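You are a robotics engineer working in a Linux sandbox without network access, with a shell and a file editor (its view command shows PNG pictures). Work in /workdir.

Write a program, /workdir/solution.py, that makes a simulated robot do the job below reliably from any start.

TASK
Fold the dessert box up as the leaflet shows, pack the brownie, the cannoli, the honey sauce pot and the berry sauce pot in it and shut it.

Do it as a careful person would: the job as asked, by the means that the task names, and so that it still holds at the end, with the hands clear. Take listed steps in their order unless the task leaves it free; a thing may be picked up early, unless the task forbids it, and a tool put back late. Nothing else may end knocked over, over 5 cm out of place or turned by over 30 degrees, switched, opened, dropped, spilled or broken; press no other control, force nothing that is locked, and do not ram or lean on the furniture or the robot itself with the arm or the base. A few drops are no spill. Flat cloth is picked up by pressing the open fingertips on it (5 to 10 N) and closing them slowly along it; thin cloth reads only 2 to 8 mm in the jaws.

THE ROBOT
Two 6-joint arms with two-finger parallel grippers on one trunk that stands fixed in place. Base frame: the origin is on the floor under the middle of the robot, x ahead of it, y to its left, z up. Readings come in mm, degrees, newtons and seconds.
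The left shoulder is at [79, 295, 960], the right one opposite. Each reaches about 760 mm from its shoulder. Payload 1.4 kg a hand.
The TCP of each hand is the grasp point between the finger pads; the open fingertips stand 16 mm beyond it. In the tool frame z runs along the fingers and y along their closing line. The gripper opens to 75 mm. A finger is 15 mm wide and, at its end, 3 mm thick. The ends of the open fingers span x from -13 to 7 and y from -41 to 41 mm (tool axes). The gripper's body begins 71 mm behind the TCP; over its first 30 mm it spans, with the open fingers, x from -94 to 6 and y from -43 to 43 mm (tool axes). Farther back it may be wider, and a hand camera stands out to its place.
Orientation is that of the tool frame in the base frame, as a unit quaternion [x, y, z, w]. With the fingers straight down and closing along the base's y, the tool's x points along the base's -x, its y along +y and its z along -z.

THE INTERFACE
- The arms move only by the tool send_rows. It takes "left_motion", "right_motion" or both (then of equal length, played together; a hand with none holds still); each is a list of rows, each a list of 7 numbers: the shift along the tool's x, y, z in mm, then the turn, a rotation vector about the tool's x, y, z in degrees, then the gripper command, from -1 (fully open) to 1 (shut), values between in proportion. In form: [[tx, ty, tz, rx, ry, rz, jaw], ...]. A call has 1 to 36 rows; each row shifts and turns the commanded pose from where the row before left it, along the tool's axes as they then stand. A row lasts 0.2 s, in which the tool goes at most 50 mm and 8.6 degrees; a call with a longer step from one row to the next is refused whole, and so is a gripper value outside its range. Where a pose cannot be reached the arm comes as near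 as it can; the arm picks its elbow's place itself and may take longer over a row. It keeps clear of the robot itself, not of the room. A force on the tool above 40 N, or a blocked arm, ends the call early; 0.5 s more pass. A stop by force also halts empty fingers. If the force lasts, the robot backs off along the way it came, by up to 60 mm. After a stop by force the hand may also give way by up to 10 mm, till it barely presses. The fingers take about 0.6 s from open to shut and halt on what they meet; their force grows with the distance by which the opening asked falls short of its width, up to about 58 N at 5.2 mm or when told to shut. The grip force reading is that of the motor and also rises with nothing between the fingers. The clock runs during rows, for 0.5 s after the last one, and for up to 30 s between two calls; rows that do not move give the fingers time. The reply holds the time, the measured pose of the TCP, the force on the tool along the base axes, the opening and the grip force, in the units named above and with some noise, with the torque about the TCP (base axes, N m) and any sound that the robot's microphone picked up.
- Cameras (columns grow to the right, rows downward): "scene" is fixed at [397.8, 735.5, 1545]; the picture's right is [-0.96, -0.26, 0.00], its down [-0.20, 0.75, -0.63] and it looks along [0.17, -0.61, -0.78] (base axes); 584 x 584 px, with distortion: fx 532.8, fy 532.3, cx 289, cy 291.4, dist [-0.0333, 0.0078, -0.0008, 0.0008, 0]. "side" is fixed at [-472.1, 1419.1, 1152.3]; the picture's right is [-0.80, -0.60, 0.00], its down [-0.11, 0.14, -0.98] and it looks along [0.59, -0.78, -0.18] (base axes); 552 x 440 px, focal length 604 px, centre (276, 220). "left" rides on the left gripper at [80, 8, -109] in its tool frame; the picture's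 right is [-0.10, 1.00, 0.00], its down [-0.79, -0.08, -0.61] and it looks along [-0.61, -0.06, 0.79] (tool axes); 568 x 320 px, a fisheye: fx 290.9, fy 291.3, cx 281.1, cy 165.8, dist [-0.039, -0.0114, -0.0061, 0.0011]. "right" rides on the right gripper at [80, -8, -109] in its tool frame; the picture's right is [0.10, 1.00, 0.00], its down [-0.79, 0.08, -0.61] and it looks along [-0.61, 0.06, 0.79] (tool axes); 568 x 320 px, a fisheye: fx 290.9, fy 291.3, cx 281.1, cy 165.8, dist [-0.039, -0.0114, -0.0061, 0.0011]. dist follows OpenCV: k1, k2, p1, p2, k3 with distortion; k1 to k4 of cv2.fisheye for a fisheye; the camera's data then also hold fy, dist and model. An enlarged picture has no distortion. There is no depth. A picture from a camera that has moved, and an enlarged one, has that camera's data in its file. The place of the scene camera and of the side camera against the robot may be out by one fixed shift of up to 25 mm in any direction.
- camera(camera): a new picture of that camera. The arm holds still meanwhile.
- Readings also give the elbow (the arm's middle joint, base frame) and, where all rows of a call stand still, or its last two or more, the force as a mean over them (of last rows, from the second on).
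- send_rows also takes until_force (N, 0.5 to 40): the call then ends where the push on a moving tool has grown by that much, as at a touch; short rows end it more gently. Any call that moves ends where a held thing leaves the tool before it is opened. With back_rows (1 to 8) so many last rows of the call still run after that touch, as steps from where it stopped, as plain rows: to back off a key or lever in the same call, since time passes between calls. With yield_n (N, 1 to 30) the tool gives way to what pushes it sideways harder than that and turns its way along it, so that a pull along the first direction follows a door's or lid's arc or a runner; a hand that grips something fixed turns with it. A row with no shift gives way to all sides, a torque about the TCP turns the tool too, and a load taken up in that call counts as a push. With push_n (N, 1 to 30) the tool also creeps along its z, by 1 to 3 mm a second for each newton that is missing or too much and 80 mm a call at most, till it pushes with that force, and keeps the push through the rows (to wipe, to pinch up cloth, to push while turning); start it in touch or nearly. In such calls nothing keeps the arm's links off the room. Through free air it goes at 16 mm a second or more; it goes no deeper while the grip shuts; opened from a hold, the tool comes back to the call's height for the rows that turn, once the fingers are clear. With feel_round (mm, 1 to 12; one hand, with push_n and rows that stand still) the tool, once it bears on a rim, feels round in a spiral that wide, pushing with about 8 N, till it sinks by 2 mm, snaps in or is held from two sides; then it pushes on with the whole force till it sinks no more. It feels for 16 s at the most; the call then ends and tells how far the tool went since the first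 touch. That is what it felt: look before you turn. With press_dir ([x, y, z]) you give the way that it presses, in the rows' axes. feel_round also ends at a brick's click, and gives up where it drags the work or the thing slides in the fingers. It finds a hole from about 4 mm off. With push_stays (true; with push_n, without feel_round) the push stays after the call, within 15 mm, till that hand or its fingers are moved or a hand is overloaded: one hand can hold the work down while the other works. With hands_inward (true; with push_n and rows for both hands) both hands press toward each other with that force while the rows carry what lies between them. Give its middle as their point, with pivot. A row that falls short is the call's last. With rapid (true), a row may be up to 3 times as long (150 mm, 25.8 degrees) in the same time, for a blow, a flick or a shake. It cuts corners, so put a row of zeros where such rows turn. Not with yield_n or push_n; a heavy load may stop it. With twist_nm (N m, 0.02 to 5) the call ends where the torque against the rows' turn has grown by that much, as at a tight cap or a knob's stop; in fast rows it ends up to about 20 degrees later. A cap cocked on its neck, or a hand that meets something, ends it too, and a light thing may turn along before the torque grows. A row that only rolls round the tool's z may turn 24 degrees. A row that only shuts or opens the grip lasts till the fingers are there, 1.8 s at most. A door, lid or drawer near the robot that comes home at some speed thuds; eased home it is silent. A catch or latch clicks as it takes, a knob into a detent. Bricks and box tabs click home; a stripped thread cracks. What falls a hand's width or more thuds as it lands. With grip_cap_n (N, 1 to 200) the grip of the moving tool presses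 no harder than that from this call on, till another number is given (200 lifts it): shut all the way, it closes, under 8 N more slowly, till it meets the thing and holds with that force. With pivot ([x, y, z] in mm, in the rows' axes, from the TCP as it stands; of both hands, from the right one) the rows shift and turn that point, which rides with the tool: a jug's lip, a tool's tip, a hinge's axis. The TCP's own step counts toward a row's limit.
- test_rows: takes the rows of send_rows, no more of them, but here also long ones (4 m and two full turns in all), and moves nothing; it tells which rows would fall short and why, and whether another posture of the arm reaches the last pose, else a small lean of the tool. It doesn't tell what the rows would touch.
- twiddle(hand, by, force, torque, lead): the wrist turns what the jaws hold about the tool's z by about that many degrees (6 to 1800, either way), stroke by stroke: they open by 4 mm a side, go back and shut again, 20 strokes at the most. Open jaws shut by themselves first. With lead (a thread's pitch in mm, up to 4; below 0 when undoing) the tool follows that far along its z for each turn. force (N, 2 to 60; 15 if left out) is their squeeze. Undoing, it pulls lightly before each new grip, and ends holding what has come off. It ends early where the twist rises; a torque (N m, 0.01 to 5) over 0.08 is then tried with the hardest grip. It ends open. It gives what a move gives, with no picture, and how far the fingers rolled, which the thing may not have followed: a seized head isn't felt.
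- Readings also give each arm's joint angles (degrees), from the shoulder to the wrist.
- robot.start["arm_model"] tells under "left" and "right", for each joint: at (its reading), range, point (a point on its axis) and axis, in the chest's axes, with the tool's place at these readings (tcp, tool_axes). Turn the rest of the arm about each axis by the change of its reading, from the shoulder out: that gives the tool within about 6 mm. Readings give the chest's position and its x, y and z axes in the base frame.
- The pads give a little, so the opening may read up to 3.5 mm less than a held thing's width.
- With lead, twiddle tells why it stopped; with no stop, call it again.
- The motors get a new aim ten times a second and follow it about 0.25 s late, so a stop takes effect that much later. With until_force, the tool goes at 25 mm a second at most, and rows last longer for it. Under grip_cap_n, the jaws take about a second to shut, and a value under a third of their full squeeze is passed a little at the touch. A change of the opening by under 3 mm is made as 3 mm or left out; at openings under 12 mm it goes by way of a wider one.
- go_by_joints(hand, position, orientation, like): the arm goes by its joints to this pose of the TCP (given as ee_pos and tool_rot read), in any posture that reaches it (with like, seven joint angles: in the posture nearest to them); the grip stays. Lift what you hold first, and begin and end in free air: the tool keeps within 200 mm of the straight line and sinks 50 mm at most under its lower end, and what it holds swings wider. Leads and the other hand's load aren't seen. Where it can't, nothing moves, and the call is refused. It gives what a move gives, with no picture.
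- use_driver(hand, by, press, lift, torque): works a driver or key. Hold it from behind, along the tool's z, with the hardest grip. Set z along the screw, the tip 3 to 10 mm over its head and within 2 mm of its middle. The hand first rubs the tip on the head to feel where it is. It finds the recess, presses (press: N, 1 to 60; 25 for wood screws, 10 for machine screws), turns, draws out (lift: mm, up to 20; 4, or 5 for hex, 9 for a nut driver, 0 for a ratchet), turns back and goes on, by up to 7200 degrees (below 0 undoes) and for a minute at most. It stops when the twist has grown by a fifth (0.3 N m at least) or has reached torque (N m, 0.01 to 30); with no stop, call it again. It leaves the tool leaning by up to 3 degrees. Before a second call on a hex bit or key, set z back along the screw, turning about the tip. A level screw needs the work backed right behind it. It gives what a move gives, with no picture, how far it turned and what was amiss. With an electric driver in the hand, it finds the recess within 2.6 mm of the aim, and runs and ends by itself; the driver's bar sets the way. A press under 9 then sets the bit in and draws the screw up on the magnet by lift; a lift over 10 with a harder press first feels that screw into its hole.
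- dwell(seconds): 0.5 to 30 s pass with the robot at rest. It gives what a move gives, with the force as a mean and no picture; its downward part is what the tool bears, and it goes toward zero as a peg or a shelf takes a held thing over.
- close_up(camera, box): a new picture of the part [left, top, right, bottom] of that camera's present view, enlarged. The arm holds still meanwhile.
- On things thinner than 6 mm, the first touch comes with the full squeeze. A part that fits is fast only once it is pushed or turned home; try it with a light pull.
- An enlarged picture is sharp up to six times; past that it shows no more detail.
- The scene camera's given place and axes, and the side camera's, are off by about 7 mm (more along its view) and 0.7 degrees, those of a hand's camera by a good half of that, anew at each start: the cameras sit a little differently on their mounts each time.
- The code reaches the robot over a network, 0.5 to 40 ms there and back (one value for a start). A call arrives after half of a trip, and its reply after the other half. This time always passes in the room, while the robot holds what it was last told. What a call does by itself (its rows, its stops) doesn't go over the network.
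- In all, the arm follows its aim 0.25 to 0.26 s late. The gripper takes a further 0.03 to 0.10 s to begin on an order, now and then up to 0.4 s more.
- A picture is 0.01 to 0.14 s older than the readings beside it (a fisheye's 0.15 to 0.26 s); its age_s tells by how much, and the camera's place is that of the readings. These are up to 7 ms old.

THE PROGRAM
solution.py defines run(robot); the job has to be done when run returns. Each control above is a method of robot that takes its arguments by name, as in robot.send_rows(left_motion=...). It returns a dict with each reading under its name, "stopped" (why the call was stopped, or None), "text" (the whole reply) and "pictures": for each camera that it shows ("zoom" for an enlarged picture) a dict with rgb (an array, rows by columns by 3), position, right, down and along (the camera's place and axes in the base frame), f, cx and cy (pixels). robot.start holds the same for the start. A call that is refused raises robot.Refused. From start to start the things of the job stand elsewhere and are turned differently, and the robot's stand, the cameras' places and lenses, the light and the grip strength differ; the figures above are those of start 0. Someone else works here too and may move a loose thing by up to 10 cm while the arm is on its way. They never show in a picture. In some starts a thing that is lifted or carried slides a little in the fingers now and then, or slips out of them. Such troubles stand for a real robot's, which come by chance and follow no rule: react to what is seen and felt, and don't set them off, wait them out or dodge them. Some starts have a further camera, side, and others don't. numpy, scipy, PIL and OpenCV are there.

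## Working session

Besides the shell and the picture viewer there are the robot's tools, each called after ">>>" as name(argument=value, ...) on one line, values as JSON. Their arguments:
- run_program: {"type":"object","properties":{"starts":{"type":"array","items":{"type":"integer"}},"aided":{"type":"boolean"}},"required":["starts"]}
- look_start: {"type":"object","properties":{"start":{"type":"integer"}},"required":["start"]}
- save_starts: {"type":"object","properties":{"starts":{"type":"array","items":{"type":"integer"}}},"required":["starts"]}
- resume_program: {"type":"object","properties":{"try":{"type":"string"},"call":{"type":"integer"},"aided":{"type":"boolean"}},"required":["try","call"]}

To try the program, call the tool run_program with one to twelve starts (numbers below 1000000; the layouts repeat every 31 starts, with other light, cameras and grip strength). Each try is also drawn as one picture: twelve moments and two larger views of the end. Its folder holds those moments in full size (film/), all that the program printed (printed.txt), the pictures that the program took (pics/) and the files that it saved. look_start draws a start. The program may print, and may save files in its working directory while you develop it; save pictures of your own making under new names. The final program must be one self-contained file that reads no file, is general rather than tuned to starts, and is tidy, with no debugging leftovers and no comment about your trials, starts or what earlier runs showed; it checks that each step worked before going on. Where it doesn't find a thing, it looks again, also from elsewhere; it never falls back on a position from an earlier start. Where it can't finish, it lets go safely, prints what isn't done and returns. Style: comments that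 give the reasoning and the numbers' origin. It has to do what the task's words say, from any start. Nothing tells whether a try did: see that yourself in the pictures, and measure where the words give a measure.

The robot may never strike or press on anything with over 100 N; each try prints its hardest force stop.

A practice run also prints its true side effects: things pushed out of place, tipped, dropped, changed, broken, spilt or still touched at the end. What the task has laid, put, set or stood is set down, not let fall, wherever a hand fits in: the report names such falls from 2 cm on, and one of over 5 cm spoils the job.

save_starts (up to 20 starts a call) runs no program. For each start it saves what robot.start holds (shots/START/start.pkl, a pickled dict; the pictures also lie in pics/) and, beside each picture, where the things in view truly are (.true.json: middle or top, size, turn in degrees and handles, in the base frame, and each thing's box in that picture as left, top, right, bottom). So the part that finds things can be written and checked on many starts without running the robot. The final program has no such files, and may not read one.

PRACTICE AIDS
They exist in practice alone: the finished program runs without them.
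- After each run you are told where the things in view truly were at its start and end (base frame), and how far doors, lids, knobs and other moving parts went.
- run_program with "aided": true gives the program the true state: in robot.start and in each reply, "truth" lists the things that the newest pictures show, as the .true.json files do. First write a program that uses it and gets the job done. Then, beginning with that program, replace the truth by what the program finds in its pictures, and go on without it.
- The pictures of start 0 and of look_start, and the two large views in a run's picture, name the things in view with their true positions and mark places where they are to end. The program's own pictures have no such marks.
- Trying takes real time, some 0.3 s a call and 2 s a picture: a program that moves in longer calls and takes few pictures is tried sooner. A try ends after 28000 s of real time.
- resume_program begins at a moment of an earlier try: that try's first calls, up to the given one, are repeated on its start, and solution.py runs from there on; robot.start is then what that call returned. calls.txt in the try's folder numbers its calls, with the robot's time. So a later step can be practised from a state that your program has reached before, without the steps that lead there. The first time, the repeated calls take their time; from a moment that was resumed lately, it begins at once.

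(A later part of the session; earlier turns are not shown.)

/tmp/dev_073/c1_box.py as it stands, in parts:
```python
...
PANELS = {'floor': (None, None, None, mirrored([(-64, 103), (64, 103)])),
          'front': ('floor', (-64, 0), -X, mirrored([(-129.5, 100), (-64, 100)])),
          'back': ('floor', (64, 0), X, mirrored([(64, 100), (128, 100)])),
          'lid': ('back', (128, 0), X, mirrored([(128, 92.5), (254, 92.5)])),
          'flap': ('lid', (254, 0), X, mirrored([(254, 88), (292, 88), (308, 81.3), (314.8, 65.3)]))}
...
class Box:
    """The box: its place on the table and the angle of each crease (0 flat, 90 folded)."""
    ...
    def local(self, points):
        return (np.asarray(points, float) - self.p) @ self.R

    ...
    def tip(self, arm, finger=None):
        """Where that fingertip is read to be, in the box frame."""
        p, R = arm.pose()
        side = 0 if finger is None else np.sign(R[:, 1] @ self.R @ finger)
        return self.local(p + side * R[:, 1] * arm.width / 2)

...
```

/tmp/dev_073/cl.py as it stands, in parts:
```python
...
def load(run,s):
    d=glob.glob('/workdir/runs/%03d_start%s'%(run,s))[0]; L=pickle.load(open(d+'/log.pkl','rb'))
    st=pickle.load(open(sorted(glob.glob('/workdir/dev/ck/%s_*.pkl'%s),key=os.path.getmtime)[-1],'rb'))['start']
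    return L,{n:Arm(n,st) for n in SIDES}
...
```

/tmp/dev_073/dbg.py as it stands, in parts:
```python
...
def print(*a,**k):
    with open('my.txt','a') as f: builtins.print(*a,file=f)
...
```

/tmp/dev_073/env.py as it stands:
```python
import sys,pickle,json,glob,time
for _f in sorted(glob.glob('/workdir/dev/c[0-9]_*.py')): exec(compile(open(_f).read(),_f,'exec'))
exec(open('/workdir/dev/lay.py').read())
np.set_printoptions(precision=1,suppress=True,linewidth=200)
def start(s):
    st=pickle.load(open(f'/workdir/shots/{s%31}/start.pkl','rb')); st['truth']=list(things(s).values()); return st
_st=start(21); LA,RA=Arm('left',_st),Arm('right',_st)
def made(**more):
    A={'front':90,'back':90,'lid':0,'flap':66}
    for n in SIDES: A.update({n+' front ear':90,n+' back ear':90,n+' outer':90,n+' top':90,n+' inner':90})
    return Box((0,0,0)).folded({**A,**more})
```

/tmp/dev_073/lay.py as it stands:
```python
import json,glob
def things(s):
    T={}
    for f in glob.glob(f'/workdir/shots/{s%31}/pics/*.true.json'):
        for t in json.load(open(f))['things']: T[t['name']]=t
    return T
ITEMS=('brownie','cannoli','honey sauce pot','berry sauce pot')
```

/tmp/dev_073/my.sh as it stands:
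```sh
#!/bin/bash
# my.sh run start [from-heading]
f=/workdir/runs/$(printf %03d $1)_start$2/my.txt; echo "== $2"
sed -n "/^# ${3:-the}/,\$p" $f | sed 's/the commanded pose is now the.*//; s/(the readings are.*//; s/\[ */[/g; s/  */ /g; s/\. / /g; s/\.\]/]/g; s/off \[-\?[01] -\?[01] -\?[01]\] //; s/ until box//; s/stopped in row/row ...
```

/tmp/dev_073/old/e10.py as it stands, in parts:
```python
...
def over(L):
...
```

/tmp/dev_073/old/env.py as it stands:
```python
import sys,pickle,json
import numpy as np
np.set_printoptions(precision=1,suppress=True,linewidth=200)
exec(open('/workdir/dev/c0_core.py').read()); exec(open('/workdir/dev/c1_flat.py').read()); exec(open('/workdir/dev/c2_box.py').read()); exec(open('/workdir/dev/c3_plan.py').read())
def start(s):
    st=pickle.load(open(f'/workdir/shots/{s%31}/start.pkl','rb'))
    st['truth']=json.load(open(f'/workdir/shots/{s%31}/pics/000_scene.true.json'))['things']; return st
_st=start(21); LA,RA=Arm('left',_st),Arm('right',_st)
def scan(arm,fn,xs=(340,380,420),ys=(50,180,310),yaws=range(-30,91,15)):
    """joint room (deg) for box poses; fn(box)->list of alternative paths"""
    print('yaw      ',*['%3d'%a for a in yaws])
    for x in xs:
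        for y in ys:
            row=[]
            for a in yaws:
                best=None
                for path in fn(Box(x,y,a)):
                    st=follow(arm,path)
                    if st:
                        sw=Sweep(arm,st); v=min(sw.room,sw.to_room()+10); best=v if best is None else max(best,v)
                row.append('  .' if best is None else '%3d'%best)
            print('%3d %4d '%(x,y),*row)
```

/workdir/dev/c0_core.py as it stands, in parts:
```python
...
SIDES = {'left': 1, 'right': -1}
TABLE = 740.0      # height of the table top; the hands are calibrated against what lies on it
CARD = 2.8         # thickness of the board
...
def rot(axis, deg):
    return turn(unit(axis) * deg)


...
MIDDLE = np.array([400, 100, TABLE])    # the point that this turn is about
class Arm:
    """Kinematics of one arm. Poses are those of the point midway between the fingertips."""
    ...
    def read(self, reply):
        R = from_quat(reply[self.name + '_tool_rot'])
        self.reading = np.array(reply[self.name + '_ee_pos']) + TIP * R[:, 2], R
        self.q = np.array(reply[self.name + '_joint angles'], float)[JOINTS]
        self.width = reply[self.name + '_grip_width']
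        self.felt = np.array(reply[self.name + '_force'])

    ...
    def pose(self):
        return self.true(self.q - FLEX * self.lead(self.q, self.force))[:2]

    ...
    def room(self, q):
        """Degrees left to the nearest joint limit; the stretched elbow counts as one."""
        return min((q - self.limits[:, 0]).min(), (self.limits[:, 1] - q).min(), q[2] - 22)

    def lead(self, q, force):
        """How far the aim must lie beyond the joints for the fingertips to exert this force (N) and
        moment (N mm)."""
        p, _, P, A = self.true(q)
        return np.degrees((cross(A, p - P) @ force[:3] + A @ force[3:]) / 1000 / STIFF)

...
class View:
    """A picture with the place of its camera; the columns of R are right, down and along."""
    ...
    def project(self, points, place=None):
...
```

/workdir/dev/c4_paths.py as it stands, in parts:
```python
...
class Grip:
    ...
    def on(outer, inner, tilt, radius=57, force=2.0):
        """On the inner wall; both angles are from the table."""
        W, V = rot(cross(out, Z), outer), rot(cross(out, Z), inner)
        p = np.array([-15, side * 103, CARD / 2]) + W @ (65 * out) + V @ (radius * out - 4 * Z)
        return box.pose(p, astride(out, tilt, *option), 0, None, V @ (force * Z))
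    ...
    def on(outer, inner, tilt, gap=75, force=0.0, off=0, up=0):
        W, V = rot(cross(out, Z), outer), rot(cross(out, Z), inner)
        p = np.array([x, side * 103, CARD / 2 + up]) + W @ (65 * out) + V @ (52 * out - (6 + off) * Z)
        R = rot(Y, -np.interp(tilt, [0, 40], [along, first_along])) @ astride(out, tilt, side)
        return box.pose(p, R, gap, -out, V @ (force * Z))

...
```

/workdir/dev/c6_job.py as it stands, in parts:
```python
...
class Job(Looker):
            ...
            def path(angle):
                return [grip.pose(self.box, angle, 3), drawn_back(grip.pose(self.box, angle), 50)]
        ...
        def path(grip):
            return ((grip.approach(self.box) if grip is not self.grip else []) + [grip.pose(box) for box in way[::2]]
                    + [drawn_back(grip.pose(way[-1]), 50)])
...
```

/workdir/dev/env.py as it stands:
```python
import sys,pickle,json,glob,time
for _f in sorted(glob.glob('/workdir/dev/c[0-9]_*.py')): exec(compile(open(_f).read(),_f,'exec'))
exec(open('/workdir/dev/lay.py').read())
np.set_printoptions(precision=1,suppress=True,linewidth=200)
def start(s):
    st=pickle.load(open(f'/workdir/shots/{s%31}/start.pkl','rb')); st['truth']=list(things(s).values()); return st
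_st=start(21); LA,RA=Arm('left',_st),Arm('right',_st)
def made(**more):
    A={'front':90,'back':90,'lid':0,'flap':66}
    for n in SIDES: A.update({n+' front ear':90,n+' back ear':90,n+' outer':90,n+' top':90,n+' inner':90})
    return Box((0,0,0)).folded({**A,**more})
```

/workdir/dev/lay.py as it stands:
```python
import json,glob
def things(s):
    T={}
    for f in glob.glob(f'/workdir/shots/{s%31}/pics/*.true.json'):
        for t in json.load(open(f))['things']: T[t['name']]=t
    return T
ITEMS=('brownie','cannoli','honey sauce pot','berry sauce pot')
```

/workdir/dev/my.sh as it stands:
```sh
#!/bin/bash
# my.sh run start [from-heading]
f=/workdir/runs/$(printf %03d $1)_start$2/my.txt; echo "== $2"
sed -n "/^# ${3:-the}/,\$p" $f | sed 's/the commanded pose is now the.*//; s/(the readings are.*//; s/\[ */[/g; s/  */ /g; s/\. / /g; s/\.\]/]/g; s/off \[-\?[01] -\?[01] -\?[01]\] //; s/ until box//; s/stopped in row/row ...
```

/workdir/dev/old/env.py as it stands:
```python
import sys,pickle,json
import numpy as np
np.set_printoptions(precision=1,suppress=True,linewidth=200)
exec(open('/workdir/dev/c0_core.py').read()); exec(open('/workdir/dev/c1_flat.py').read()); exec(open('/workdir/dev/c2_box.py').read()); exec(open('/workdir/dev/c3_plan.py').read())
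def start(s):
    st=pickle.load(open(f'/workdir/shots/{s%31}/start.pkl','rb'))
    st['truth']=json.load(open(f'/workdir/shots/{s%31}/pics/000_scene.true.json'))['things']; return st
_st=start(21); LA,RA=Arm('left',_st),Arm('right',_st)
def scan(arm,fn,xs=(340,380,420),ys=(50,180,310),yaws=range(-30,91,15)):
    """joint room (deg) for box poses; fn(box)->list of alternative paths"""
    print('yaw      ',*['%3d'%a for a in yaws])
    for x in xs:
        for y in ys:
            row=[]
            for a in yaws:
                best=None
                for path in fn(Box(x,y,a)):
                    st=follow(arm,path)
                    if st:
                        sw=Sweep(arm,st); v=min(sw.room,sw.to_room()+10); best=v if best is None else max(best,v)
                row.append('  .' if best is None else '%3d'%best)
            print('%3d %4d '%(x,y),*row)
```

```bash
cd /workdir; cat > dev/over.py <<'E'
"""over.py run start seeN [seeN...]: draw the believed fingertips and box on the views of a sense record"""
exec(open('/workdir/dev/env.py').read())
d=glob.glob('/workdir/runs/%03d_start%s'%(int(sys.argv[1]),sys.argv[2]))[0]; tiles=[]
for n in sys.argv[3:]:
    r=pickle.load(open(d+'/see%03d.pkl'%int(n),'rb')); st=r['state']; box=Box(*r['true'])
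    for v in r['views']:
        view=View.__new__(View); view.__dict__.update(v); im=cv2.imdecode(v['png'],1)[...,::-1].copy(); k=2; im=cv2.resize(im,None,fx=k,fy=k,interpolation=cv2.INTER_CUBIC)
        for name in ('lid','flap','front','left wing','right wing'):
            px=view.project(box.on(name,[(x,y,CARD/2) for x,y in PANELS[name][3]]))*k
            for p in px: cv2.circle(im,tuple(np.int32(p)),2,(0,0,255),-1)
        for side in SIDES:
            a=Arm.__new__(Arm); a.__dict__.update(st[side]); p,R=a.pose()
            for s in (-1,1):
                q=view.project(np.array([p+R@[x,s*a.width/2,0] for x in (-13,7)]))*k
                cv2.line(im,tuple(np.int32(q[0])),tuple(np.int32(q[1])),(0,255,0),1)
        c=np.int32(view.project(box([20,0,150]))*k); h=260; im=cv2.copyMakeBorder(im,h*3,h*3,h*3,h*3,cv2.BORDER_CONSTANT); tiles.append(im[c[1]+2*h:c[1]+4*h,c[0]+2*h:c[0]+4*h])
tiles=[t for t in tiles if t.shape[:2]==(520,520)]
cv2.imwrite('/tmp/over.png',np.hstack(tiles[:3]))
E
python3 dev/over.py 74 100 60 62
```

```text
(no output)
```

View /tmp/over.png

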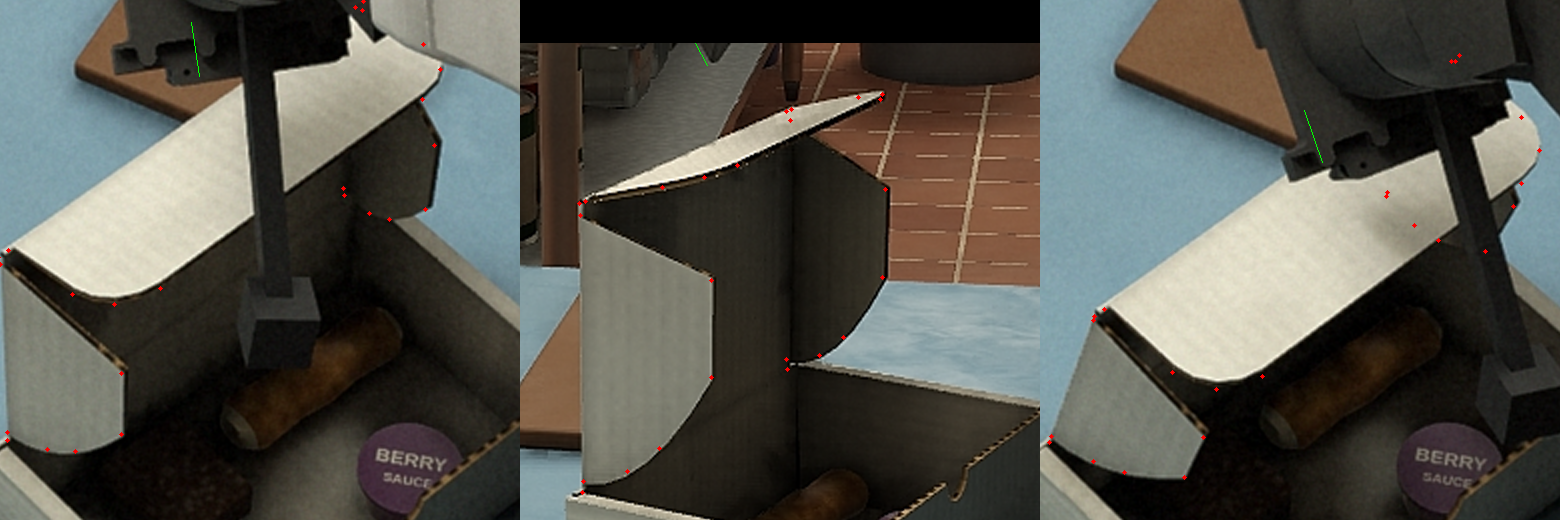

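```bash
cd /workdir; cat > dev/tipz.py <<'E'
"""tipz.py run:start:see ... : crop round the believed left fingertip in the side view"""
exec(open('/workdir/dev/env.py').read())
tiles=[]
for arg in sys.argv[2:]:
    run,s,n=map(int,arg.split(':')); d=glob.glob('/workdir/runs/%03d_start%d'%(run,s))[0]
    r=pickle.load(open(d+'/see%03d.pkl'%n,'rb')); st=r['state']
    for v in r['views']:
        if v['name']!=sys.argv[1]: continue
        view=View.__new__(View); view.__dict__.update(v); im=cv2.imdecode(v['png'],1)[...,::-1].copy(); k=3; im=cv2.resize(im,None,fx=k,fy=k,interpolation=cv2.INTER_CUBIC); im=np.uint8(255*(im/255)**0.6)
        a=Arm.__new__(Arm); a.__dict__.update(st['left']); p,R=a.pose()
        for sg in (-1,1):
            q=view.project(np.array([p+R@[x,sg*a.width/2,0] for x in (-13,7)]))*k
            cv2.line(im,tuple(np.int32(q[0])),tuple(np.int32(q[1])),(0,255,0),1)
        q=view.project(np.array([p,p-10*Z]))*k; cv2.line(im,tuple(np.int32(q[0])),tuple(np.int32(q[1])),(0,0,255),1)
        c=np.int32(view.project(p)*k); h=130; im=cv2.copyMakeBorder(im,h*3,h*3,h*3,h*3,cv2.BORDER_CONSTANT); tiles.append(im[c[1]+2*h:c[1]+4*h,c[0]+2*h:c[0]+4*h])
cv2.imwrite('/tmp/over.png',np.hstack([t for t in tiles if t.shape[:2]==(260,260)]))
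E
for s in 100 102 117 118 121 122 123; do head -3 runs/074_start$s/my.txt | grep found | cut -c1-100; done; python3 dev/tipz.py side 74:100:60 74:100:62 74:100:66 74:100:70 74:102:58 74:118:65
```

```text
found [420.2 241.9  -9.9] T [2.8 7.6 1.1] edge 284.0 ['scene', 'side'] cpu 3
found [333.4 221.9  26.9] T [-2.7  3.9  0.9] edge 188.0 ['scene', 'side'] cpu 3
found [320.7 211.7 -22.5] T [ 3.7 -1.  -0.5] edge 192.0 ['scene', 'side'] cpu 3
found [370.8 124.5  -6.6] T [5.9 4.7 0.4] edge 248.0 ['scene', 'side'] cpu 3
found [432.9 243.3 -27.2] T [ 5.3  0.4 -0.2] edge 292.0 ['scene', 'side'] cpu 3
found [420.4 157.5 -18.7] T [-0.3  5.4  0.3] edge 288.0 ['scene', 'side'] cpu 3
found [383.4 222.   -8. ] T [-0.7 -2.  -0. ] edge 236.0 ['scene', 'side'] cpu 3
```

View /tmp/over.png

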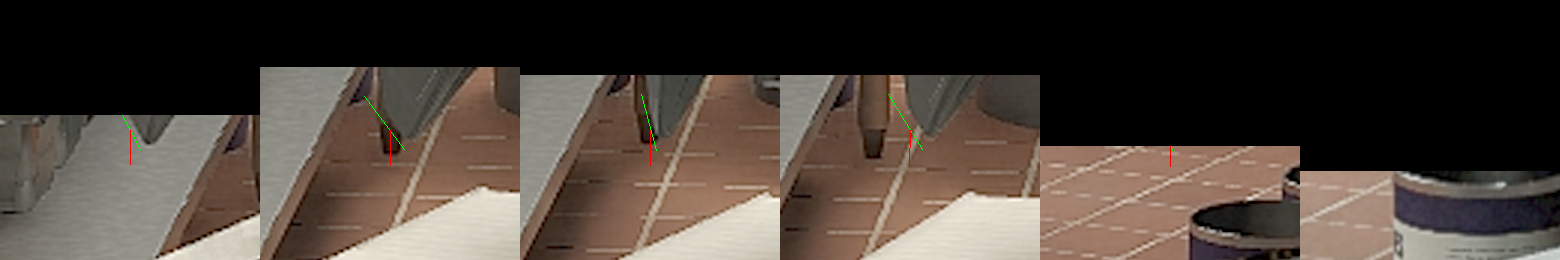

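```bash
cd /workdir; W=150 dev/my.sh 74 98 "the left wall" | head -50; W=150 dev/my.sh 74 123 "the front wall" | head -24
```

```text
== 98
# the left wall
 23 release (441,217,1) off(2,1,1) 
 25 arrange (445,220,0) off(6,4,0) 
 [fold_ear -8]
 26 attempt (446,217,0) off(1,-3,-1) lbe=94 h1 call 272 t492
 27 attempt (445,217,0) off(-1,0,0) lfe=82 h1 call 289 t519
 28 attempt (450,218,0) off(1,-3,0) lO=48 lI=67 h1 call 308 t549
 !! 313 roll_side row 14 (left hand): the held thing left the tool; 
trying again: the jaws are 22 mm wide on the double wall
 29 attempt (451,212,0) off(1,-6,-1) lfe=69[89?] lO=51[74?] lI=106 h1 call 327 t579
trying again: the jaws are 22 mm wide on the double wall
 30 attempt (456,207,-1) off(5,-5,-1) lO=51[76?] lI=106 h2 call 348 t610
 site (410,90,10) 11/120 n1
 31 arrange (409,94,11) off(-1,5,2) lfe=87 
trying again: the jaws are 0 mm wide on the double wall
 32 attempt (408,93,11) off(0,-1,0) lO=36 lI=85 call 364 t636
 site (410,50,10) 12/97 n2
 33 arrange (413,53,11) off(3,4,1) 
trying again: the jaws are 0 mm wide on the double wall
 34 attempt (414,40,11) off(1,-13,0) lO=33 lI=85 call 379 t663
 site (380,70,10) 11/90 n4
 35 arrange (386,65,10) off(6,-4,0) 
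trying again: the jaws are 0 mm wide on the double wall
 36 attempt (387,59,8) off(1,-7,-2) lO=25 lI=84 call 394 t691
 37 attempt (390,60,9) off(-1,2,0) lO=32 lI=85 h1 call 413 t724
 site (440,90,16) 11/133 n16
 38 arrange (440,89,17) off(0,0,1) 
trying again: the jaws are 0 mm wide on the double wall
 39 attempt (446,84,16) off(6,-6,-1) lO=25 lI=84 call 428 t752
 40 attempt (448,84,17) off(0,1,0) lO=30 lI=88 h1 call 447 t784
 site (425,130,16) 10/126 n60
 41 arrange (430,125,16) off(5,-4,0) 
 !! 457 roll_side row 11 (left hand): the force on the tool passed its limit at 40 N 
trying again: the jaws are 0 mm wide on the double wall
 42 attempt (455,110,10) off(25,-16,-6) lfe=99[87] lbe=85[96] lO=51 lI=118 call 463 t818
 site (425,130,16) 11/126 n21
 43 arrange (434,125,16) off(10,-5,1) lfe=89 lbe=99 lw=-19 
trying again: the jaws are 0 mm wide on the double wall
 44 attempt (451,107,10) off(17,-17,-6) lO=45 lI=118 lw=-1 call 480 t847
 site (425,70,4) 11/123 n1
 45 arrange (430,72,4) off(5,2,0) 
trying again: the jaws are 0 mm wide on the double wall
 46 attempt (429,67,4) off(-1,-4,0) lbe=102[82] lO=25 lI=84 call 495 t873
STOPPED the left wall has not locked
 47 release (431,70,5) off(3,3,1) lbe=81 
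== 123
# the front wall
trying again: the finger has slipped off the edge of the card
 5 attempt (381,223,-7) off(-2,0,0) F=1 call 48 t82
trying again: the finger has slipped off the edge of the card
 7 attempt (380,223,-7) off(-1,0,0) F=1 call 60 t102
trying again: the finger has slipped off the edge of the card
 9 attempt (378,223,-8) off(-2,0,0) F=1 call 72 t123
trying again: the finger has slipped off the edge of the card
 11 attempt (376,224,-7) off(-2,1,0) F=1 call 84 t143
 !! 96 curl row 12 (left hand): the force on the tool passed its limit at 40 N 
 13 attempt (374,224,-7) off(-2,0,0) F=23 call 100 t170
 15 attempt (354,228,-7) off(1,1,0) F=90 call 116 t198
# the tuck flap
 site (385,186,50) 15/34 n6
 16 release (388,242,19) off(19,6,-1) F=64 
 18 release (386,186,49) off(2,1,0) F=65 
trying again: the finger has slipped off the edge of the card
 20 attempt (376,176,51) off(-11,-10,2) tuck=2 call 147 t248
 22 attempt (366,181,51) off(-9,5,-1) tuck=70 call 170 t298
# the back wall
 24 raise_back (361,179,52) off(-6,-2,2) B=43 tuck=66 
 25 attempt (359,178,53) off(-2,0,1) B=101 lbe=-44 rbe=-48[-42] h1 call 202 t356
# the right wall
```

```bash
cd /workdir; python3 dev/lg.py 74 98 309 322 l y | sed 's/roll_side:2//; s/press_side:2/p/'; echo; python3 dev/lg.py 74 98 352 360 l y| sed 's/roll_side:2//; s/press_side:2/p/'; echo; python3 dev/lg.py 74 123 38 46 lr x | sed 's/R(.*w7[45] //';  python3 dev/lg.py 74 123 92 98 l x; python3 dev/lg.py 74 123 138 145 l -x; echo; python3 dev/lg.py 74 93 38 46 lr x | sed 's/R(.*w7[45] //'
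```

```text
309 552 travel:1141 L(25,227,88) e(0,-1,-2)/0 f(0,0,0) F(-4,-4,1) w75  lO=49
310 553 100 L(24,219,59) e(-1,1,0)/0 f(0,0,0) F(-1,1,3) w75 
311 555 101 L(15,120,43) e(-8,-1,-6)/1 f(0,-1,-2) F(4,4,-1) w75  lO=81 lI=10 lT=76 lbe=92
312 556 101 L(11,117,41) e(-5,2,-4)/0 f(1,0,-2) F(4,3,0) w70  lO=85 lI=13 lT=91
313 560 102 L(16,107,16) e(-24,-4,-1)/5 f(0,-4,-1) F(1,1,0) w37 box(449,215,1) lO=90 lI=56 lT=99
314 562 102 L(21,106,12) e(-13,-7,-4)/3 f(0,-4,-1) F(-4,3,10) w30 box(451,210,-1) lI=67 lT=94
315 564 p078 L(19,109,11) e(-13,-12,-4)/2 f(0,-1,3) F(3,-9,-1) w24 box(452,210,-1) lI=79 lT=87 lbe=90
316 566 p078 L(19,108,11) e(-13,-12,-4)/2 f(0,-1,3) F(3,-7,2) w24 box(452,211,-1) lI=81
317 568 p078 L(20,108,12) e(-12,-12,-3)/2 f(0,-1,3) F(2,-7,1) w22 box(452,211,-1) t1 lI=83 lT=84
318 570 p078 L(19,108,12) e(-13,-11,-3)/2 f(0,-1,3) F(3,-6,2) w22  lI=86 lT=82
319 572 let_go:382 L(-6,122,73) e(6,-5,6)/2 f(0,0,0) F(4,0,-1) w42 box(450,211,-1) lO=74 lI=50 lT=60
322 574 regain:312 L(-6,122,73) e(6,-5,6)/2 f(0,0,0) F(0,-1,0) w42 

352 618 arrange:1875 L(-78,391,196) e(-2,-1,-3)/1 f(0,0,0) F(-4,-2,-2) w75 box(409,96,11)
355 622 travel:1141 L(29,229,90) e(-2,2,-5)/1 f(0,0,0) F(0,2,4) w75 box(408,96,11) lO=50 lT=57
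356 623 100 L(28,216,59) e(-3,0,-4)/0 f(0,0,0) F(1,2,3) w75 
357 626 101 L(13,77,74) e(9,-26,31)/9 f(0,-7,0) F(2,3,6) w66 box(408,94,11) lI=55 lT=64
358 627 101 L(5,72,65) e(2,-32,20)/8 f(1,-5,-4) F(-1,-1,-1) w63  lfe=87 lO=48
359 630 102 L(36,69,17) e(-2,-36,3)/7 f(0,-4,-1) F(0,-2,4) w32  lO=40 lI=49
360 632 p078 L(48,86,29) e(11,-16,14)/4 f(0,-1,3) F(2,-4,-4) w0  lfe=85 lO=32 lI=41

40 70 curl:1895 L(-65,54,13) e(-5,-2,-3)/1 f(0,0,0) F(0,0,3) w75 
41 71 curl:1895 L(-57,56,4) e(-1,-1,-2)/0 f(0,0,0) F(-4,-2,2) w75 
42 72 curl:1897 L(-62,54,2) e(-3,-2,0)/1 f(4,0,-21) F(0,1,32) w75 
43 74 curl:1901 L(-74,55,3) e(-6,1,1)/1 f(4,0,-21) F(-2,2,18) w54 box(381,223,-8)
44 77 curl:1903 L(-80,56,8) e(0,2,-9)/0 f(4,0,-21) F(-3,-1,15) w4 
45 80 let_go:382 L(-23,57,62) e(10,3,-8)/2 f(0,0,0) F(-7,-1,1) w24 
92 155 curl:1903 L(-71,55,8) e(-10,0,6)/2 f(4,0,-21) F(-9,-1,22) w61  F=41
93 158 curl:1909 L(-66,54,3) e(-6,-1,1)/1 f(3,0,-15) F(5,0,11) w75  F=15
94 160 curl:1901 L(-70,55,0) e(-6,0,-1)/2 f(4,0,-21) F(-6,1,25) w59 box(373,224,-8) F=10
95 163 curl:1903 L(-71,55,9) e(-12,0,7)/3 f(4,0,-21) F(-9,-1,22) w59  F=53
96 166 curl:1909 L(-63,55,2) e(-6,0,1)/2 f(3,0,-15) F(-2,0,0) w75 box(374,224,-8) F=23
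97 168 let_go:382 L(-65,55,72) e(2,0,1)/0 f(0,0,0) F(0,-1,-4) w75 
139 236 curl:1895 L(241,45,17) e(-4,2,0)/0 f(0,0,0) F(0,-1,2) w75 box(386,187,49)
140 237 curl:1895 L(249,42,9) e(1,0,2)/0 f(0,0,0) F(-10,4,2) w75 
141 238 curl:1897 L(249,41,11) e(4,-3,10)/2 f(-4,0,-21) F(-1,0,21) w75 
142 240 curl:1901 L(260,40,8) e(8,-1,7)/3 f(-4,0,-21) F(-2,1,26) w55 box(388,191,49)
143 243 curl:1903 L(268,38,19) e(-6,0,-1)/1 f(-4,0,-21) F(-1,0,13) w10 box(381,179,50)
144 246 let_go:382 L(225,56,54) e(-1,1,-2)/0 f(0,0,0) F(3,-3,-4) w30 box(375,176,51)

40 71 curl:1895 L(-63,-37,13) e(-3,2,-3)/0 f(0,0,0) F(0,0,3) w75 
41 72 curl:1895 L(-62,-38,10) e(-5,3,4)/1 f(0,0,0) F(-7,7,12) w75 
42 74 curl:1897 L(-62,-38,7) e(-7,4,6)/3 f(4,0,-21) F(-7,6,33) w75 
43 75 curl:1901 L(-71,-36,10) e(-6,2,9)/2 f(4,0,-21) F(0,1,23) w61 box(483,249,9)
44 78 curl:1903 L(-72,-36,14) e(38,-4,-1)/8 f(4,0,-21) F(-2,0,22) w16 box(515,245,8)
45 82 let_go:382 L(-56,-8,60) e(10,-1,-7)/2 f(0,0,0) F(-6,-1,2) w36 box(513,244,8)
```

```bash
cd /workdir; cat > dev/jq.py <<'E'
"""jq.py run start arm calls...: joints' goal, lead and reading"""
exec(open('/workdir/dev/env.py').read())
d=glob.glob('/workdir/runs/%03d_start%s'%(int(sys.argv[1]),sys.argv[2]))[0]; L=pickle.load(open(d+'/log.pkl','rb')); n=sys.argv[3]
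sp=glob.glob('/workdir/dev/ck/%s_*.pkl'%sys.argv[2]); st=pickle.load(open(sp[0],'rb'))['start'] if sp else start(int(sys.argv[2])); arm=Arm(n,st)
for e in L:
    if e['n'] in map(int,sys.argv[4:]):
        arm.goal,arm.force,arm.gap,arm.errors=e['arms'][n]; arm.read(e['r']); print(e['n'],'goal',arm.goal,'lead',arm.lead(arm.goal,arm.force),'err',arm.q-arm.goal,'w%.0f'%arm.width)
print(arm.limits.T, arm.errors[:6])
E
python3 dev/jq.py 74 93 left 41 42 43 44; python3 dev/jq.py 74 123 left 42 43 44 91 92; cat > dev/strokes.py <<'E'
"""strokes.py run...: first squeeze and roll of each curl"""
exec(open('/workdir/dev/env.py').read())
for run in sys.argv[1:]:
  for d in sorted(glob.glob('/workdir/runs/%03d_start*'%int(run))):
    s=int(d.split('start')[1])
    if not os.path.exists(d+'/log.pkl'): continue
    L=pickle.load(open(d+'/log.pkl','rb')); sp=glob.glob('/workdir/dev/ck/%s_*.pkl'%s); st=pickle.load(open(sp[0],'rb'))['start'] if sp else start(s)
    C=[e for e in L if e['where'][0][0]=='curl']
    if not C or not C[0]['box'][2:]: continue
    first=min(e['where'][0][1] for e in C); A={n:Arm(n,st) for n in SIDES}; seen=set()
    for i,e in enumerate(C):
        if e['where'][0][1]!=first+2 or len(C)<i+3: continue
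        kind=e['where'][1][0]
        if kind in seen: continue
        seen.add(kind); n=max(SIDES,key=lambda n:np.abs(e['arms'][n][1]).sum()); arm=A[n]; out=-X if kind=='raise_front' else X; o='%3d %s %s '%(s,kind[6:9],n[0]); b0=None
        for f in C[i:i+3]:
            t=f['box']; T=f['T']; box=Box((*(rot(Z,T[2])@(np.array([*t[:2],TABLE])-MIDDLE)+MIDDLE)[:2]+T[:2],t[3]+T[2])); b0=b0 or box
            arm.goal,arm.force,arm.gap,arm.errors=f['arms'][n]; arm.read(f['r']); th=box.tip(arm,-out); fi=box.tip(arm,out)
            o+='| th %4.0f z%3.0f fz%3.0f w%2.0f '%(abs(th[0])-(64 if out[0]<0 else 254),th[2],fi[2],arm.width)
        print(o,'ang %3.0f'%f['angles']['front' if out[0]<0 else 'flap'],'slid %3.0f'%(b0.local(box.p)[0]*-out[0]),'x%.0f'%b0.p[0],'room %.0f'%arm.room(arm.goal))
E
sed -i 's/^import sys,pickle/import os,sys,pickle/' dev/env.py; python3 dev/strokes.py 73 74 | sort -k2,2 -s
```

```text
41 goal [  0.9  34.8 125.4  14.   71.9  99. ] lead [0. 0. 0. 0. 0. 0.] err [-0.5 -0.9 -0.   2.4 -0.2 -0.2] w75
42 goal [  1.   35.9 124.9  13.4  71.9  99.1] lead [-0.4  4.8  2.   4.4 12.   2.1] err [-1.  -0.3 -0.8  5.  -0.  -0.1] w75
43 goal [  0.4  35.3 126.1  13.   71.8  98.5] lead [-0.4  4.7  1.9  4.  12.1  2. ] err [-0.8 -1.2  0.4  3.4 -0.2  0.6] w61
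44 goal [-1.9 58.6 80.6 71.5 67.3 95.1] lead [ -0.4   4.6   0.9 -13.9  10.8   4.5] err [-0.6  0.4 -1.9 -7.1 -0.4  1.3] w16
[[-148.  -88.    2.  -88.    2. -118.]
 [ 173.  118.  175.   88.  178.  118.]] [ 0.2 -1.2  2.3 -3.5 -0.9  1.4]
42 goal [ -8.6  19.  143.1  16.3  90.9  74.5] lead [ 0.1  3.3  1.4 -0.2  5.8  0.5] err [ 0.3  0.8 -0.4  1.3  0.6  0.6] w75
43 goal [ -8.1  18.8 143.4  16.2  91.   74.9] lead [ 0.1  3.2  1.3 -0.5  5.7  0.5] err [-0.1 -0.3  0.3  1.4  1.4  0.7] w54
44 goal [-2.1 48.4 96.5 71.3 98.6 82.7] lead [  0.1   3.3  -0.1 -20.2   1.6   3.8] err [ 0.1  1.6 -0.1 -3.2  0.8  1. ] w4
91 goal [ 13.3  16.2 147.4  14.5  92.5 -83.5] lead [ 0.1  3.1  1.4  0.7 -5.5 -0.5] err [-0.1  0.9 -1.2  2.7 -0.6 -1. ] w62
92 goal [ 11.7  49.3  96.6  74.7  90.6 -85.9] lead [  0.1   3.2  -0.3 -21.1  -3.1  -4. ] err [ 0.1  0.4  0.2  0.1 -0.2 -0.4] w61
[[-148.  -88.    2.  -88.    2. -118.]
 [ 173.  118.  175.   88.  178.  118.]] [-0.5 -0.2  0.9 -3.1 -2.5 -2.2]
 63 fla l | th   -5 z  8 fz  5 w74 | th    2 z  5 fz  3 w59 | th   10 z 14 fz 41 w36  ang  14 slid  11 x392 room 60
 65 fla l | th   -5 z 11 fz  8 w74 | th    1 z  9 fz  8 w62 | th    8 z 16 fz 57 w54  ang  50 slid   4 x390 room 54
 68 fla l | th   -3 z  6 fz  3 w75 | th    8 z  3 fz  1 w55 | th   12 z 10 fz 28 w24  ang   6 slid  20 x378 room 56
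 71 fla l | th   -7 z  5 fz -0 w74 | th    4 z  4 fz  2 w59 | th   10 z 10 fz 51 w54  ang  48 slid  15 x388 room 58
 74 fla l | th   -1 z 13 fz 10 w75 | th   15 z  8 fz  7 w48 | th   17 z 16 fz 35 w25  ang   2 slid  12 x385 room 60
 76 fla l | th   -5 z  8 fz  5 w75 | th    5 z  8 fz  6 w59 | th    5 z 18 fz 59 w54  ang  50 slid   1 x449 room 58
 79 fla l | th   -5 z  7 fz  4 w74 | th    2 z  8 fz  6 w62 | th    9 z 19 fz 35 w21  ang   8 slid   1 x437 room 60
 81 fla l | th   -1 z  8 fz  6 w75 | th   11 z  6 fz  5 w55 | th   10 z 14 fz 56 w54  ang  48 slid  14 x395 room 62
 83 fla l | th   -5 z  8 fz  4 w75 | th    3 z  4 fz  2 w62 | th    7 z 12 fz 53 w55  ang  48 slid  10 x397 room 55
 85 fla l | th   -8 z 10 fz  4 w74 | th    2 z  7 fz  6 w59 | th    5 z 14 fz 57 w55  ang  51 slid   5 x391 room 57
 88 fla l | th  -11 z 13 fz  6 w74 | th   -1 z 12 fz 10 w61 | th    8 z 22 fz 43 w28  ang  11 slid   5 x402 room 53
100 fla l | th   -7 z 10 fz  5 w74 | th    1 z 10 fz  9 w60 | th    7 z 20 fz 61 w54  ang  49 slid   2 x406 room 58
102 fla l | th   -8 z  6 fz  1 w74 | th    4 z  5 fz  3 w60 | th   10 z 10 fz 52 w54  ang  49 slid  14 x393 room 58
117 fla l | th   -9 z  8 fz  3 w74 | th   -1 z  8 fz  6 w66 | th   11 z 15 fz 39 w32  ang  16 slid  10 x383 room 58
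118 fla l | th   -4 z 14 fz 10 w74 | th    4 z 11 fz 10 w58 | th    8 z 21 fz 63 w54  ang  50 slid  -1 x398 room 56
120 fla l | th   -7 z  3 fz -1 w74 | th   -0 z  4 fz  2 w63 | th   10 z 11 fz 28 w23  ang   6 slid  11 x379 room 56
121 fla l | th   -8 z 11 fz  7 w75 | th   -2 z  8 fz  6 w61 | th    7 z 15 fz 57 w54  ang  50 slid   8 x404 room 60
122 fla l | th   -6 z  7 fz  3 w74 | th    3 z  8 fz  6 w60 | th    8 z 16 fz 34 w23  ang   9 slid   3 x412 room 55
123 fla l | th   -5 z 11 fz  8 w75 | th    6 z  8 fz  6 w55 | th   14 z 19 fz 26 w10  ang   0 slid   9 x386 room 53
 98 fla l | th   -8 z  9 fz  4 w74 | th   -0 z  8 fz  6 w60 | th    6 z 15 fz 58 w55  ang  50 slid   5 x392 room 56
 99 fla l | th   -3 z  5 fz  1 w74 | th    7 z  2 fz -1 w56 | th   12 z  9 fz 28 w27  ang   6 slid  20 x389 room 59
 62 fro l | th    1 z  7 fz  5 w75 | th    7 z 10 fz  8 w60 | th    5 z 15 fz 47 w59  ang  34 slid  30 x486 room 5
 63 fro l | th   -2 z  4 fz  1 w75 | th    3 z  4 fz  1 w61 | th    7 z 10 fz 50 w60  ang  42 slid  -5 x347 room 24
 65 fro l | th   -5 z  5 fz  0 w74 | th   -0 z  3 fz  0 w62 | th    2 z  7 fz 47 w62  ang  41 slid  -3 x337 room 22
 68 fro l | th   -3 z  0 fz -4 w75 | th    0 z  1 fz -2 w69 | th   -1 z 14 fz  9 w75  ang   0 slid   0 x375 room 36
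 71 fro l | th   -3 z -1 fz -5 w75 | th    0 z -2 fz -5 w60 | th    3 z  3 fz 39 w60  ang  38 slid   9 x333 room 28
 74 fro l | th   -2 z  4 fz  1 w75 | th   -0 z  3 fz  0 w64 | th   -0 z  7 fz 47 w62  ang  41 slid  -4 x450 room 27
 76 fro l | th   -2 z  5 fz  1 w75 | th   -2 z  8 fz  4 w73 | th   -3 z 10 fz 21 w20  ang   0 slid   0 x464 room 15
 79 fro l | th   -4 z  1 fz -4 w75 | th   -4 z  1 fz -3 w74 | th    5 z 11 fz 49 w61  ang  39 slid   2 x475 room 12
 81 fro l | th    0 z  2 fz -0 w75 | th    8 z  6 fz  3 w55 | th   11 z  8 fz 17 w52  ang   0 slid  -5 x407 room 16
 83 fro l | th   -5 z  1 fz -3 w75 | th    7 z  1 fz -2 w57 | th    9 z 10 fz 47 w56  ang  43 slid  -4 x373 room 20
 85 fro l | th    0 z  1 fz -1 w75 | th    9 z  4 fz  1 w57 | th   11 z 12 fz 49 w55  ang  43 slid  -5 x384 room 14
 88 fro l | th    0 z  5 fz  3 w75 | th    2 z  9 fz  6 w61 | th    2 z 12 fz 51 w60  ang  41 slid  -8 x434 room 18
100 fro l | th   -1 z  2 fz -2 w75 | th   11 z  3 fz -0 w54 | th   15 z  7 fz  8 w 3  ang   0 slid  -3 x420 room 16
102 fro l | th   -4 z  0 fz -4 w74 | th    1 z -1 fz -4 w60 | th    3 z  5 fz 43 w60  ang  41 slid  -2 x333 room 28
117 fro l | th   -4 z  3 fz -1 w75 | th   -6 z  3 fz -0 w72 | th   -1 z  9 fz 24 w25  ang   8 slid  -2 x321 room 19
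118 fro l | th   -2 z  2 fz -3 w74 | th   -5 z  5 fz -1 w69 | th    5 z  7 fz 21 w24  ang  12 slid  -3 x371 room 17
120 fro l | th   -5 z  2 fz -4 w74 | th    1 z -1 fz -3 w62 | th    5 z  5 fz 44 w61  ang  41 slid   0 x412 room 17
121 fro l | th   -2 z  2 fz -1 w75 | th    5 z  4 fz  1 w60 | th    7 z 10 fz 45 w58  ang  38 slid  -4 x433 room 19
122 fro l | th   -4 z  2 fz -1 w75 | th   -2 z  2 fz -1 w66 | th    3 z  8 fz 45 w63  ang  39 slid  -3 x420 room 15
123 fro l | th   -2 z  2 fz -3 w75 | th   10 z  3 fz -0 w54 | th   16 z  8 fz 10 w 4  ang   0 slid  -2 x383 room 17
 93 fro l | th   -2 z  7 fz  5 w75 | th    7 z 10 fz  8 w61 | th    8 z 14 fz 20 w16  ang   0 slid  29 x485 room 16
 98 fro l | th   -1 z  2 fz -0 w75 | th    8 z  4 fz  1 w59 | th    9 z 10 fz 46 w58  ang  39 slid  -5 x411 room 16
 99 fro l | th   -4 z -1 fz -5 w74 | th    3 z -1 fz -4 w60 | th    7 z  4 fz 37 w60  ang  35 slid  25 x373 room 18
```

```bash
cd /workdir; W=100 dev/my.sh 73 62 "the front wall" | head -12; python3 dev/lg.py 73 62 42 56 l x | sed 's/curl:1//'; echo; python3 dev/lg.py 74 99 42 56 l x | sed 's/curl:1//'; python3 dev/jq.py 74 99 left 43 44 45 46;  python3 dev/jq.py 73 62 left 43 44 45 46
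```

```text
== 62
# the front wall
 [raise_front -9]
trying again: the front wall has not come up
 5 attempt (503,243,7) off(19,-10,-2) F=8 call 51 t91
 [raise_front -inf]
trying again: no posture keeps clear
 6 attempt (502,243,7) off(0,0,0) F=9 call 55 t94
 [raise_front -inf]
trying again: no posture keeps clear
 7 attempt (502,243,7) off(0,0,0) F=8 call 59 t98
 [raise_front -inf]
42 74 874 L(-65,-38,7) e(-10,3,6)/3 f(4,0,-21) F(-10,7,34) w75 box(486,252,9)
43 76 878 L(-71,-37,10) e(-4,1,9)/2 f(4,0,-21) F(-1,1,25) w60 box(483,252,9)
44 79 880 L(-69,-35,15) e(24,-4,10)/5 f(4,0,-21) F(-8,1,28) w59 box(517,247,7) F=34
45 82 886 L(-71,-26,15) e(21,4,11)/4 f(3,0,-15) F(4,1,16) w75 box(516,248,7) F=10
46 84 878 L(-81,-28,12) e(12,2,10)/3 f(4,0,-21) F(-4,-1,22) w49 box(506,245,7) t1 F=5
47 87 880 L(-83,-27,14) e(21,2,-4)/4 f(4,0,-21) F(-6,1,23) w0 box(507,245,8) t4
48 89 let_go:375 L(-92,-25,20) e(6,2,-1)/1 f(0,0,0) F(-3,0,1) w0 box(503,244,8) F=10
51 91 mark:2389 L(-93,-25,20) e(5,2,-1)/0 f(0,0,0) F(-4,1,2) w0 
52 93 let_go:375 L(-93,-25,22) e(2,1,-1)/0 f(0,0,0) F(-7,1,3) w0 
55 94 mark:2389 L(-93,-25,22) e(2,1,-1)/0 f(0,0,0) F(-7,-1,2) w0 
56 96 let_go:375 L(-90,-25,23) e(3,0,-3)/1 f(0,0,0) F(-5,0,2) w0 

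42 70 897 L(-60,53,-1) e(-4,-3,-3)/1 f(4,0,-21) F(0,2,27) w74 
43 72 901 L(-67,53,-1) e(-7,0,-2)/2 f(4,0,-21) F(0,4,15) w60 box(369,284,-21)
44 75 903 L(-71,52,4) e(14,2,-1)/3 f(4,0,-21) F(-7,-2,24) w60 box(397,275,-22) F=35
45 78 909 L(-68,54,3) e(8,4,0)/1 f(3,0,-15) F(6,1,10) w74 box(392,281,-20) F=12
46 80 901 L(-75,54,1) e(5,5,-1)/2 f(4,0,-21) F(-4,-1,11) w51 box(386,284,-20) F=8
47 82 903 L(-76,50,12) e(-5,1,10)/1 f(4,0,-21) F(-9,0,23) w51  F=50
48 86 909 L(-66,55,1) e(1,6,-1)/2 f(3,0,-15) F(6,2,10) w74 box(388,284,-20) F=20
49 87 901 L(-72,56,1) e(1,7,-1)/1 f(3,0,-17) F(1,0,12) w53 box(381,287,-19) F=17
50 90 903 L(-73,52,9) e(8,4,5)/2 f(3,0,-17) F(-7,0,22) w51 box(394,280,-21) F=56
51 93 909 L(-65,57,4) e(12,8,0)/2 f(3,0,-15) F(6,0,9) w74 box(396,279,-21) F=26
52 95 901 L(-75,56,2) e(8,7,0)/2 f(3,0,-17) F(1,1,11) w49 box(386,283,-21) F=17
53 98 903 L(-73,52,11) e(0,3,8)/0 f(3,0,-17) F(-8,-1,23) w48 box(386,282,-21) F=59
54 100 909 L(-64,56,2) e(5,7,-1)/2 f(3,0,-15) F(5,2,10) w74 box(390,281,-21) F=28
55 102 901 L(-72,56,2) e(4,8,0)/2 f(3,0,-17) F(-1,-1,11) w50 box(381,285,-21) F=21
56 105 903 L(-71,52,9) e(-3,3,7)/1 f(3,0,-17) F(-8,-1,22) w49  F=64
43 goal [-24.   21.8 136.3  16.9  89.9  43.7] lead [ 0.4  3.4  1.4 -3.   5.2  0.5] err [ 0.4  0.4  0.6 -0.1  2.4  0.8] w60
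44 goal [ -8.9  50.2  92.3  69.7 111.2  64.2] lead [  0.4   3.4  -0.1 -21.   -2.7   4. ] err [ 0.  -0.4 -0.7 -3.8 -2.2 -1.5] w60
45 goal [-24.1  21.7 136.5  16.8  89.8  43.5] lead [ 0.3  2.4  1.  -2.1  3.8  0.4] err [ 0.8  0.3 -0.1 -1.6  0.9  1.7] w74
46 goal [-24.   21.8 136.3  16.9  89.9  43.7] lead [ 0.4  3.4  1.4 -3.   5.2  0.5] err [ 0.9  0.3  0.2 -1.7  1.8  1.3] w51
[[-148.  -88.    2.  -88.    2. -118.]
 [ 173.  118.  175.   88.  178.  118.]] [-0.4 -0.2  0.4  1.5 -3.2  1.1]
43 goal [  0.8  35.  126.4  12.7  71.9  99.5] lead [-0.4  4.7  1.9  4.1 12.1  2. ] err [-0.8 -1.   0.3  3.  -0.3  1.1] w60
44 goal [-1.9 65.2 70.2 82.5 66.7 95.3] lead [ -0.4   4.6   0.7 -16.7   9.9   4.8] err [-0.5 -0.9 -1.6 -3.6 -0.7  0.5] w59
45 goal [  0.8  35.  126.6  12.6  71.9  99.6] lead [-0.3  3.4  1.3  3.   8.6  1.4] err [-0.7 -1.  -1.  -0.2  1.4  3.3] w75
46 goal [  0.8  35.  126.4  12.7  71.9  99.5] lead [-0.4  4.7  1.9  4.1 12.1  2. ] err [-0.3 -0.9 -0.9  1.8  1.6  3.5] w49
[[-148.  -88.    2.  -88.    2. -118.]
 [ 173.  118.  175.   88.  178.  118.]] [-0.1 -1.1  2.2 -3.4 -0.9  0.7]
```

```bash
cd /workdir; cat > dev/sq.py <<'E'
"""sq.py run...: widths in the squeezes of each roll"""
exec(open('/workdir/dev/env.py').read())
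for run in sys.argv[1:]:
  for d in sorted(glob.glob('/workdir/runs/%03d_start*'%int(run))):
    s=int(d.split('start')[1])
    if not os.path.exists(d+'/log.pkl'): continue
    L=pickle.load(open(d+'/log.pkl','rb')); sp=glob.glob('/workdir/dev/ck/%s_*.pkl'%s); st=pickle.load(open(sp[0],'rb'))['start'] if sp else start(s)
    A={n:Arm(n,st) for n in SIDES}; groups=[]
    for e in L:
        if any(w[0] in('roll_side','press_side') for w in e['where']) and e['where'][0][0] not in ('travel','arrange','take','sense','carry'):
            if not groups or e['n']-groups[-1][-1]['n']>3: groups.append([])
            groups[-1].append(e)
    count={}
    for g in groups:
        n='left' if g[0]['angles'].get('right inner',0)>80 and g[0]['angles'].get('right outer',0)>85 else 'right'; arm=A[n]; count[n]=count.get(n,0)+1
        if count[n]>2: continue
        lines=[e['where'][0][1] for e in g if e['where'][0][0]=='press_side']; o=''
        if not lines: print(s,n,'no squeeze'); continue
        for e in g:
            if e['where'][0]==('press_side',min(lines)):
                t=e['box']; T=e['T']; box=Box((*(rot(Z,T[2])@(np.array([*t[:2],TABLE])-MIDDLE)+MIDDLE)[:2]+T[:2],t[3]+T[2]))
                arm.goal,arm.force,arm.gap,arm.errors=e['arms'][n]; arm.read(e['r']); tip=box.tip(arm,arm.side*Y)
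                o+=' w%.0f(T%.0f)'%(arm.width,e['angles'][n+' top'])
        print(s,n[0],'(%d,%d,%d)'%tuple(box.place),'tip(%d,%d,%d)'%tuple(tip*[1,arm.side,1]),o,'calls',len(g),'end T%.0f I%.0f'%(g[-1]['angles'][n+' top'],g[-1]['angles'][n+' inner']))
E
python3 dev/sq.py 74 73
```

```text
100 r (424,218,0) tip(28,106,12)  w8(T67) calls 10 end T91 I88
100 l (419,75,5) tip(20,105,13)  w8(T69) calls 10 end T93 I86
102 r (428,137,12) tip(23,106,10)  w8(T66) calls 11 end T93 I87
102 l (443,126,11) tip(20,106,13)  w8(T68) calls 9 end T92 I87
117 r (414,138,6) tip(26,108,18)  w8(T63) calls 13 end T92 I87
117 l (429,129,4) tip(20,109,11)  w8(T70) calls 9 end T92 I88
118 r (421,140,7) tip(29,106,15)  w8(T62) w8(T68) calls 20 end T93 I87
118 l (433,136,7) tip(19,106,12)  w8(T70) calls 8 end T94 I86
120 r (430,218,-1) tip(29,106,21)  w8(T67) calls 11 end T92 I87
120 l (420,76,5) tip(23,109,13)  w8(T68) calls 9 end T93 I87
121 r (416,131,5) tip(25,107,13)  w8(T63) calls 13 end T91 I89
121 l (429,121,3) tip(17,107,14)  w8(T69) calls 9 end T93 I87
122 r (420,139,-5) tip(24,107,20)  w9(T67) calls 10 end T93 I87
122 l (415,43,15) tip(25,107,16)  w9(T69) calls 9 end T92 I87
123 r (431,136,-1) tip(33,106,12)  w8(T63) w8(T66) w8(T68) calls 23 end T70 I109
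123 r (438,138,-1) tip(30,106,11)  w8(T61) w8(T64) w8(T68) calls 26 end T91 I89
123 l (441,125,0) tip(17,107,11)  w8(T69) calls 10 end T94 I85
98 r (438,216,0) tip(32,107,15)  w8(T62) w8(T67) calls 16 end T92 I88
98 l (452,211,0) tip(19,107,11)  w24(T87) w24(T85) w22(T84) w22(T82) calls 9 end T82 I86
98 l (460,205,-3) tip(0,108,10)  w24(T87) w24(T86) w23(T84) w22(T82) calls 8 end T82 I85
99 r (416,136,6) tip(30,110,14)  w9(T68) calls 12 end T92 I87
99 l (427,129,5) tip(19,107,11)  w8(T69) calls 9 end T93 I86
63 right no squeeze
63 left no squeeze
65 right no squeeze
65 right no squeeze
65 left no squeeze
68 right no squeeze
68 right no squeeze
71 right no squeeze
71 right no squeeze
74 right no squeeze
74 left no squeeze
76 right no squeeze
76 left no squeeze
79 right no squeeze
79 right no squeeze
79 left no squeeze
81 right no squeeze
81 left no squeeze
83 right no squeeze
83 right no squeeze
85 right no squeeze
85 left no squeeze
88 right no squeeze
88 left no squeeze
```

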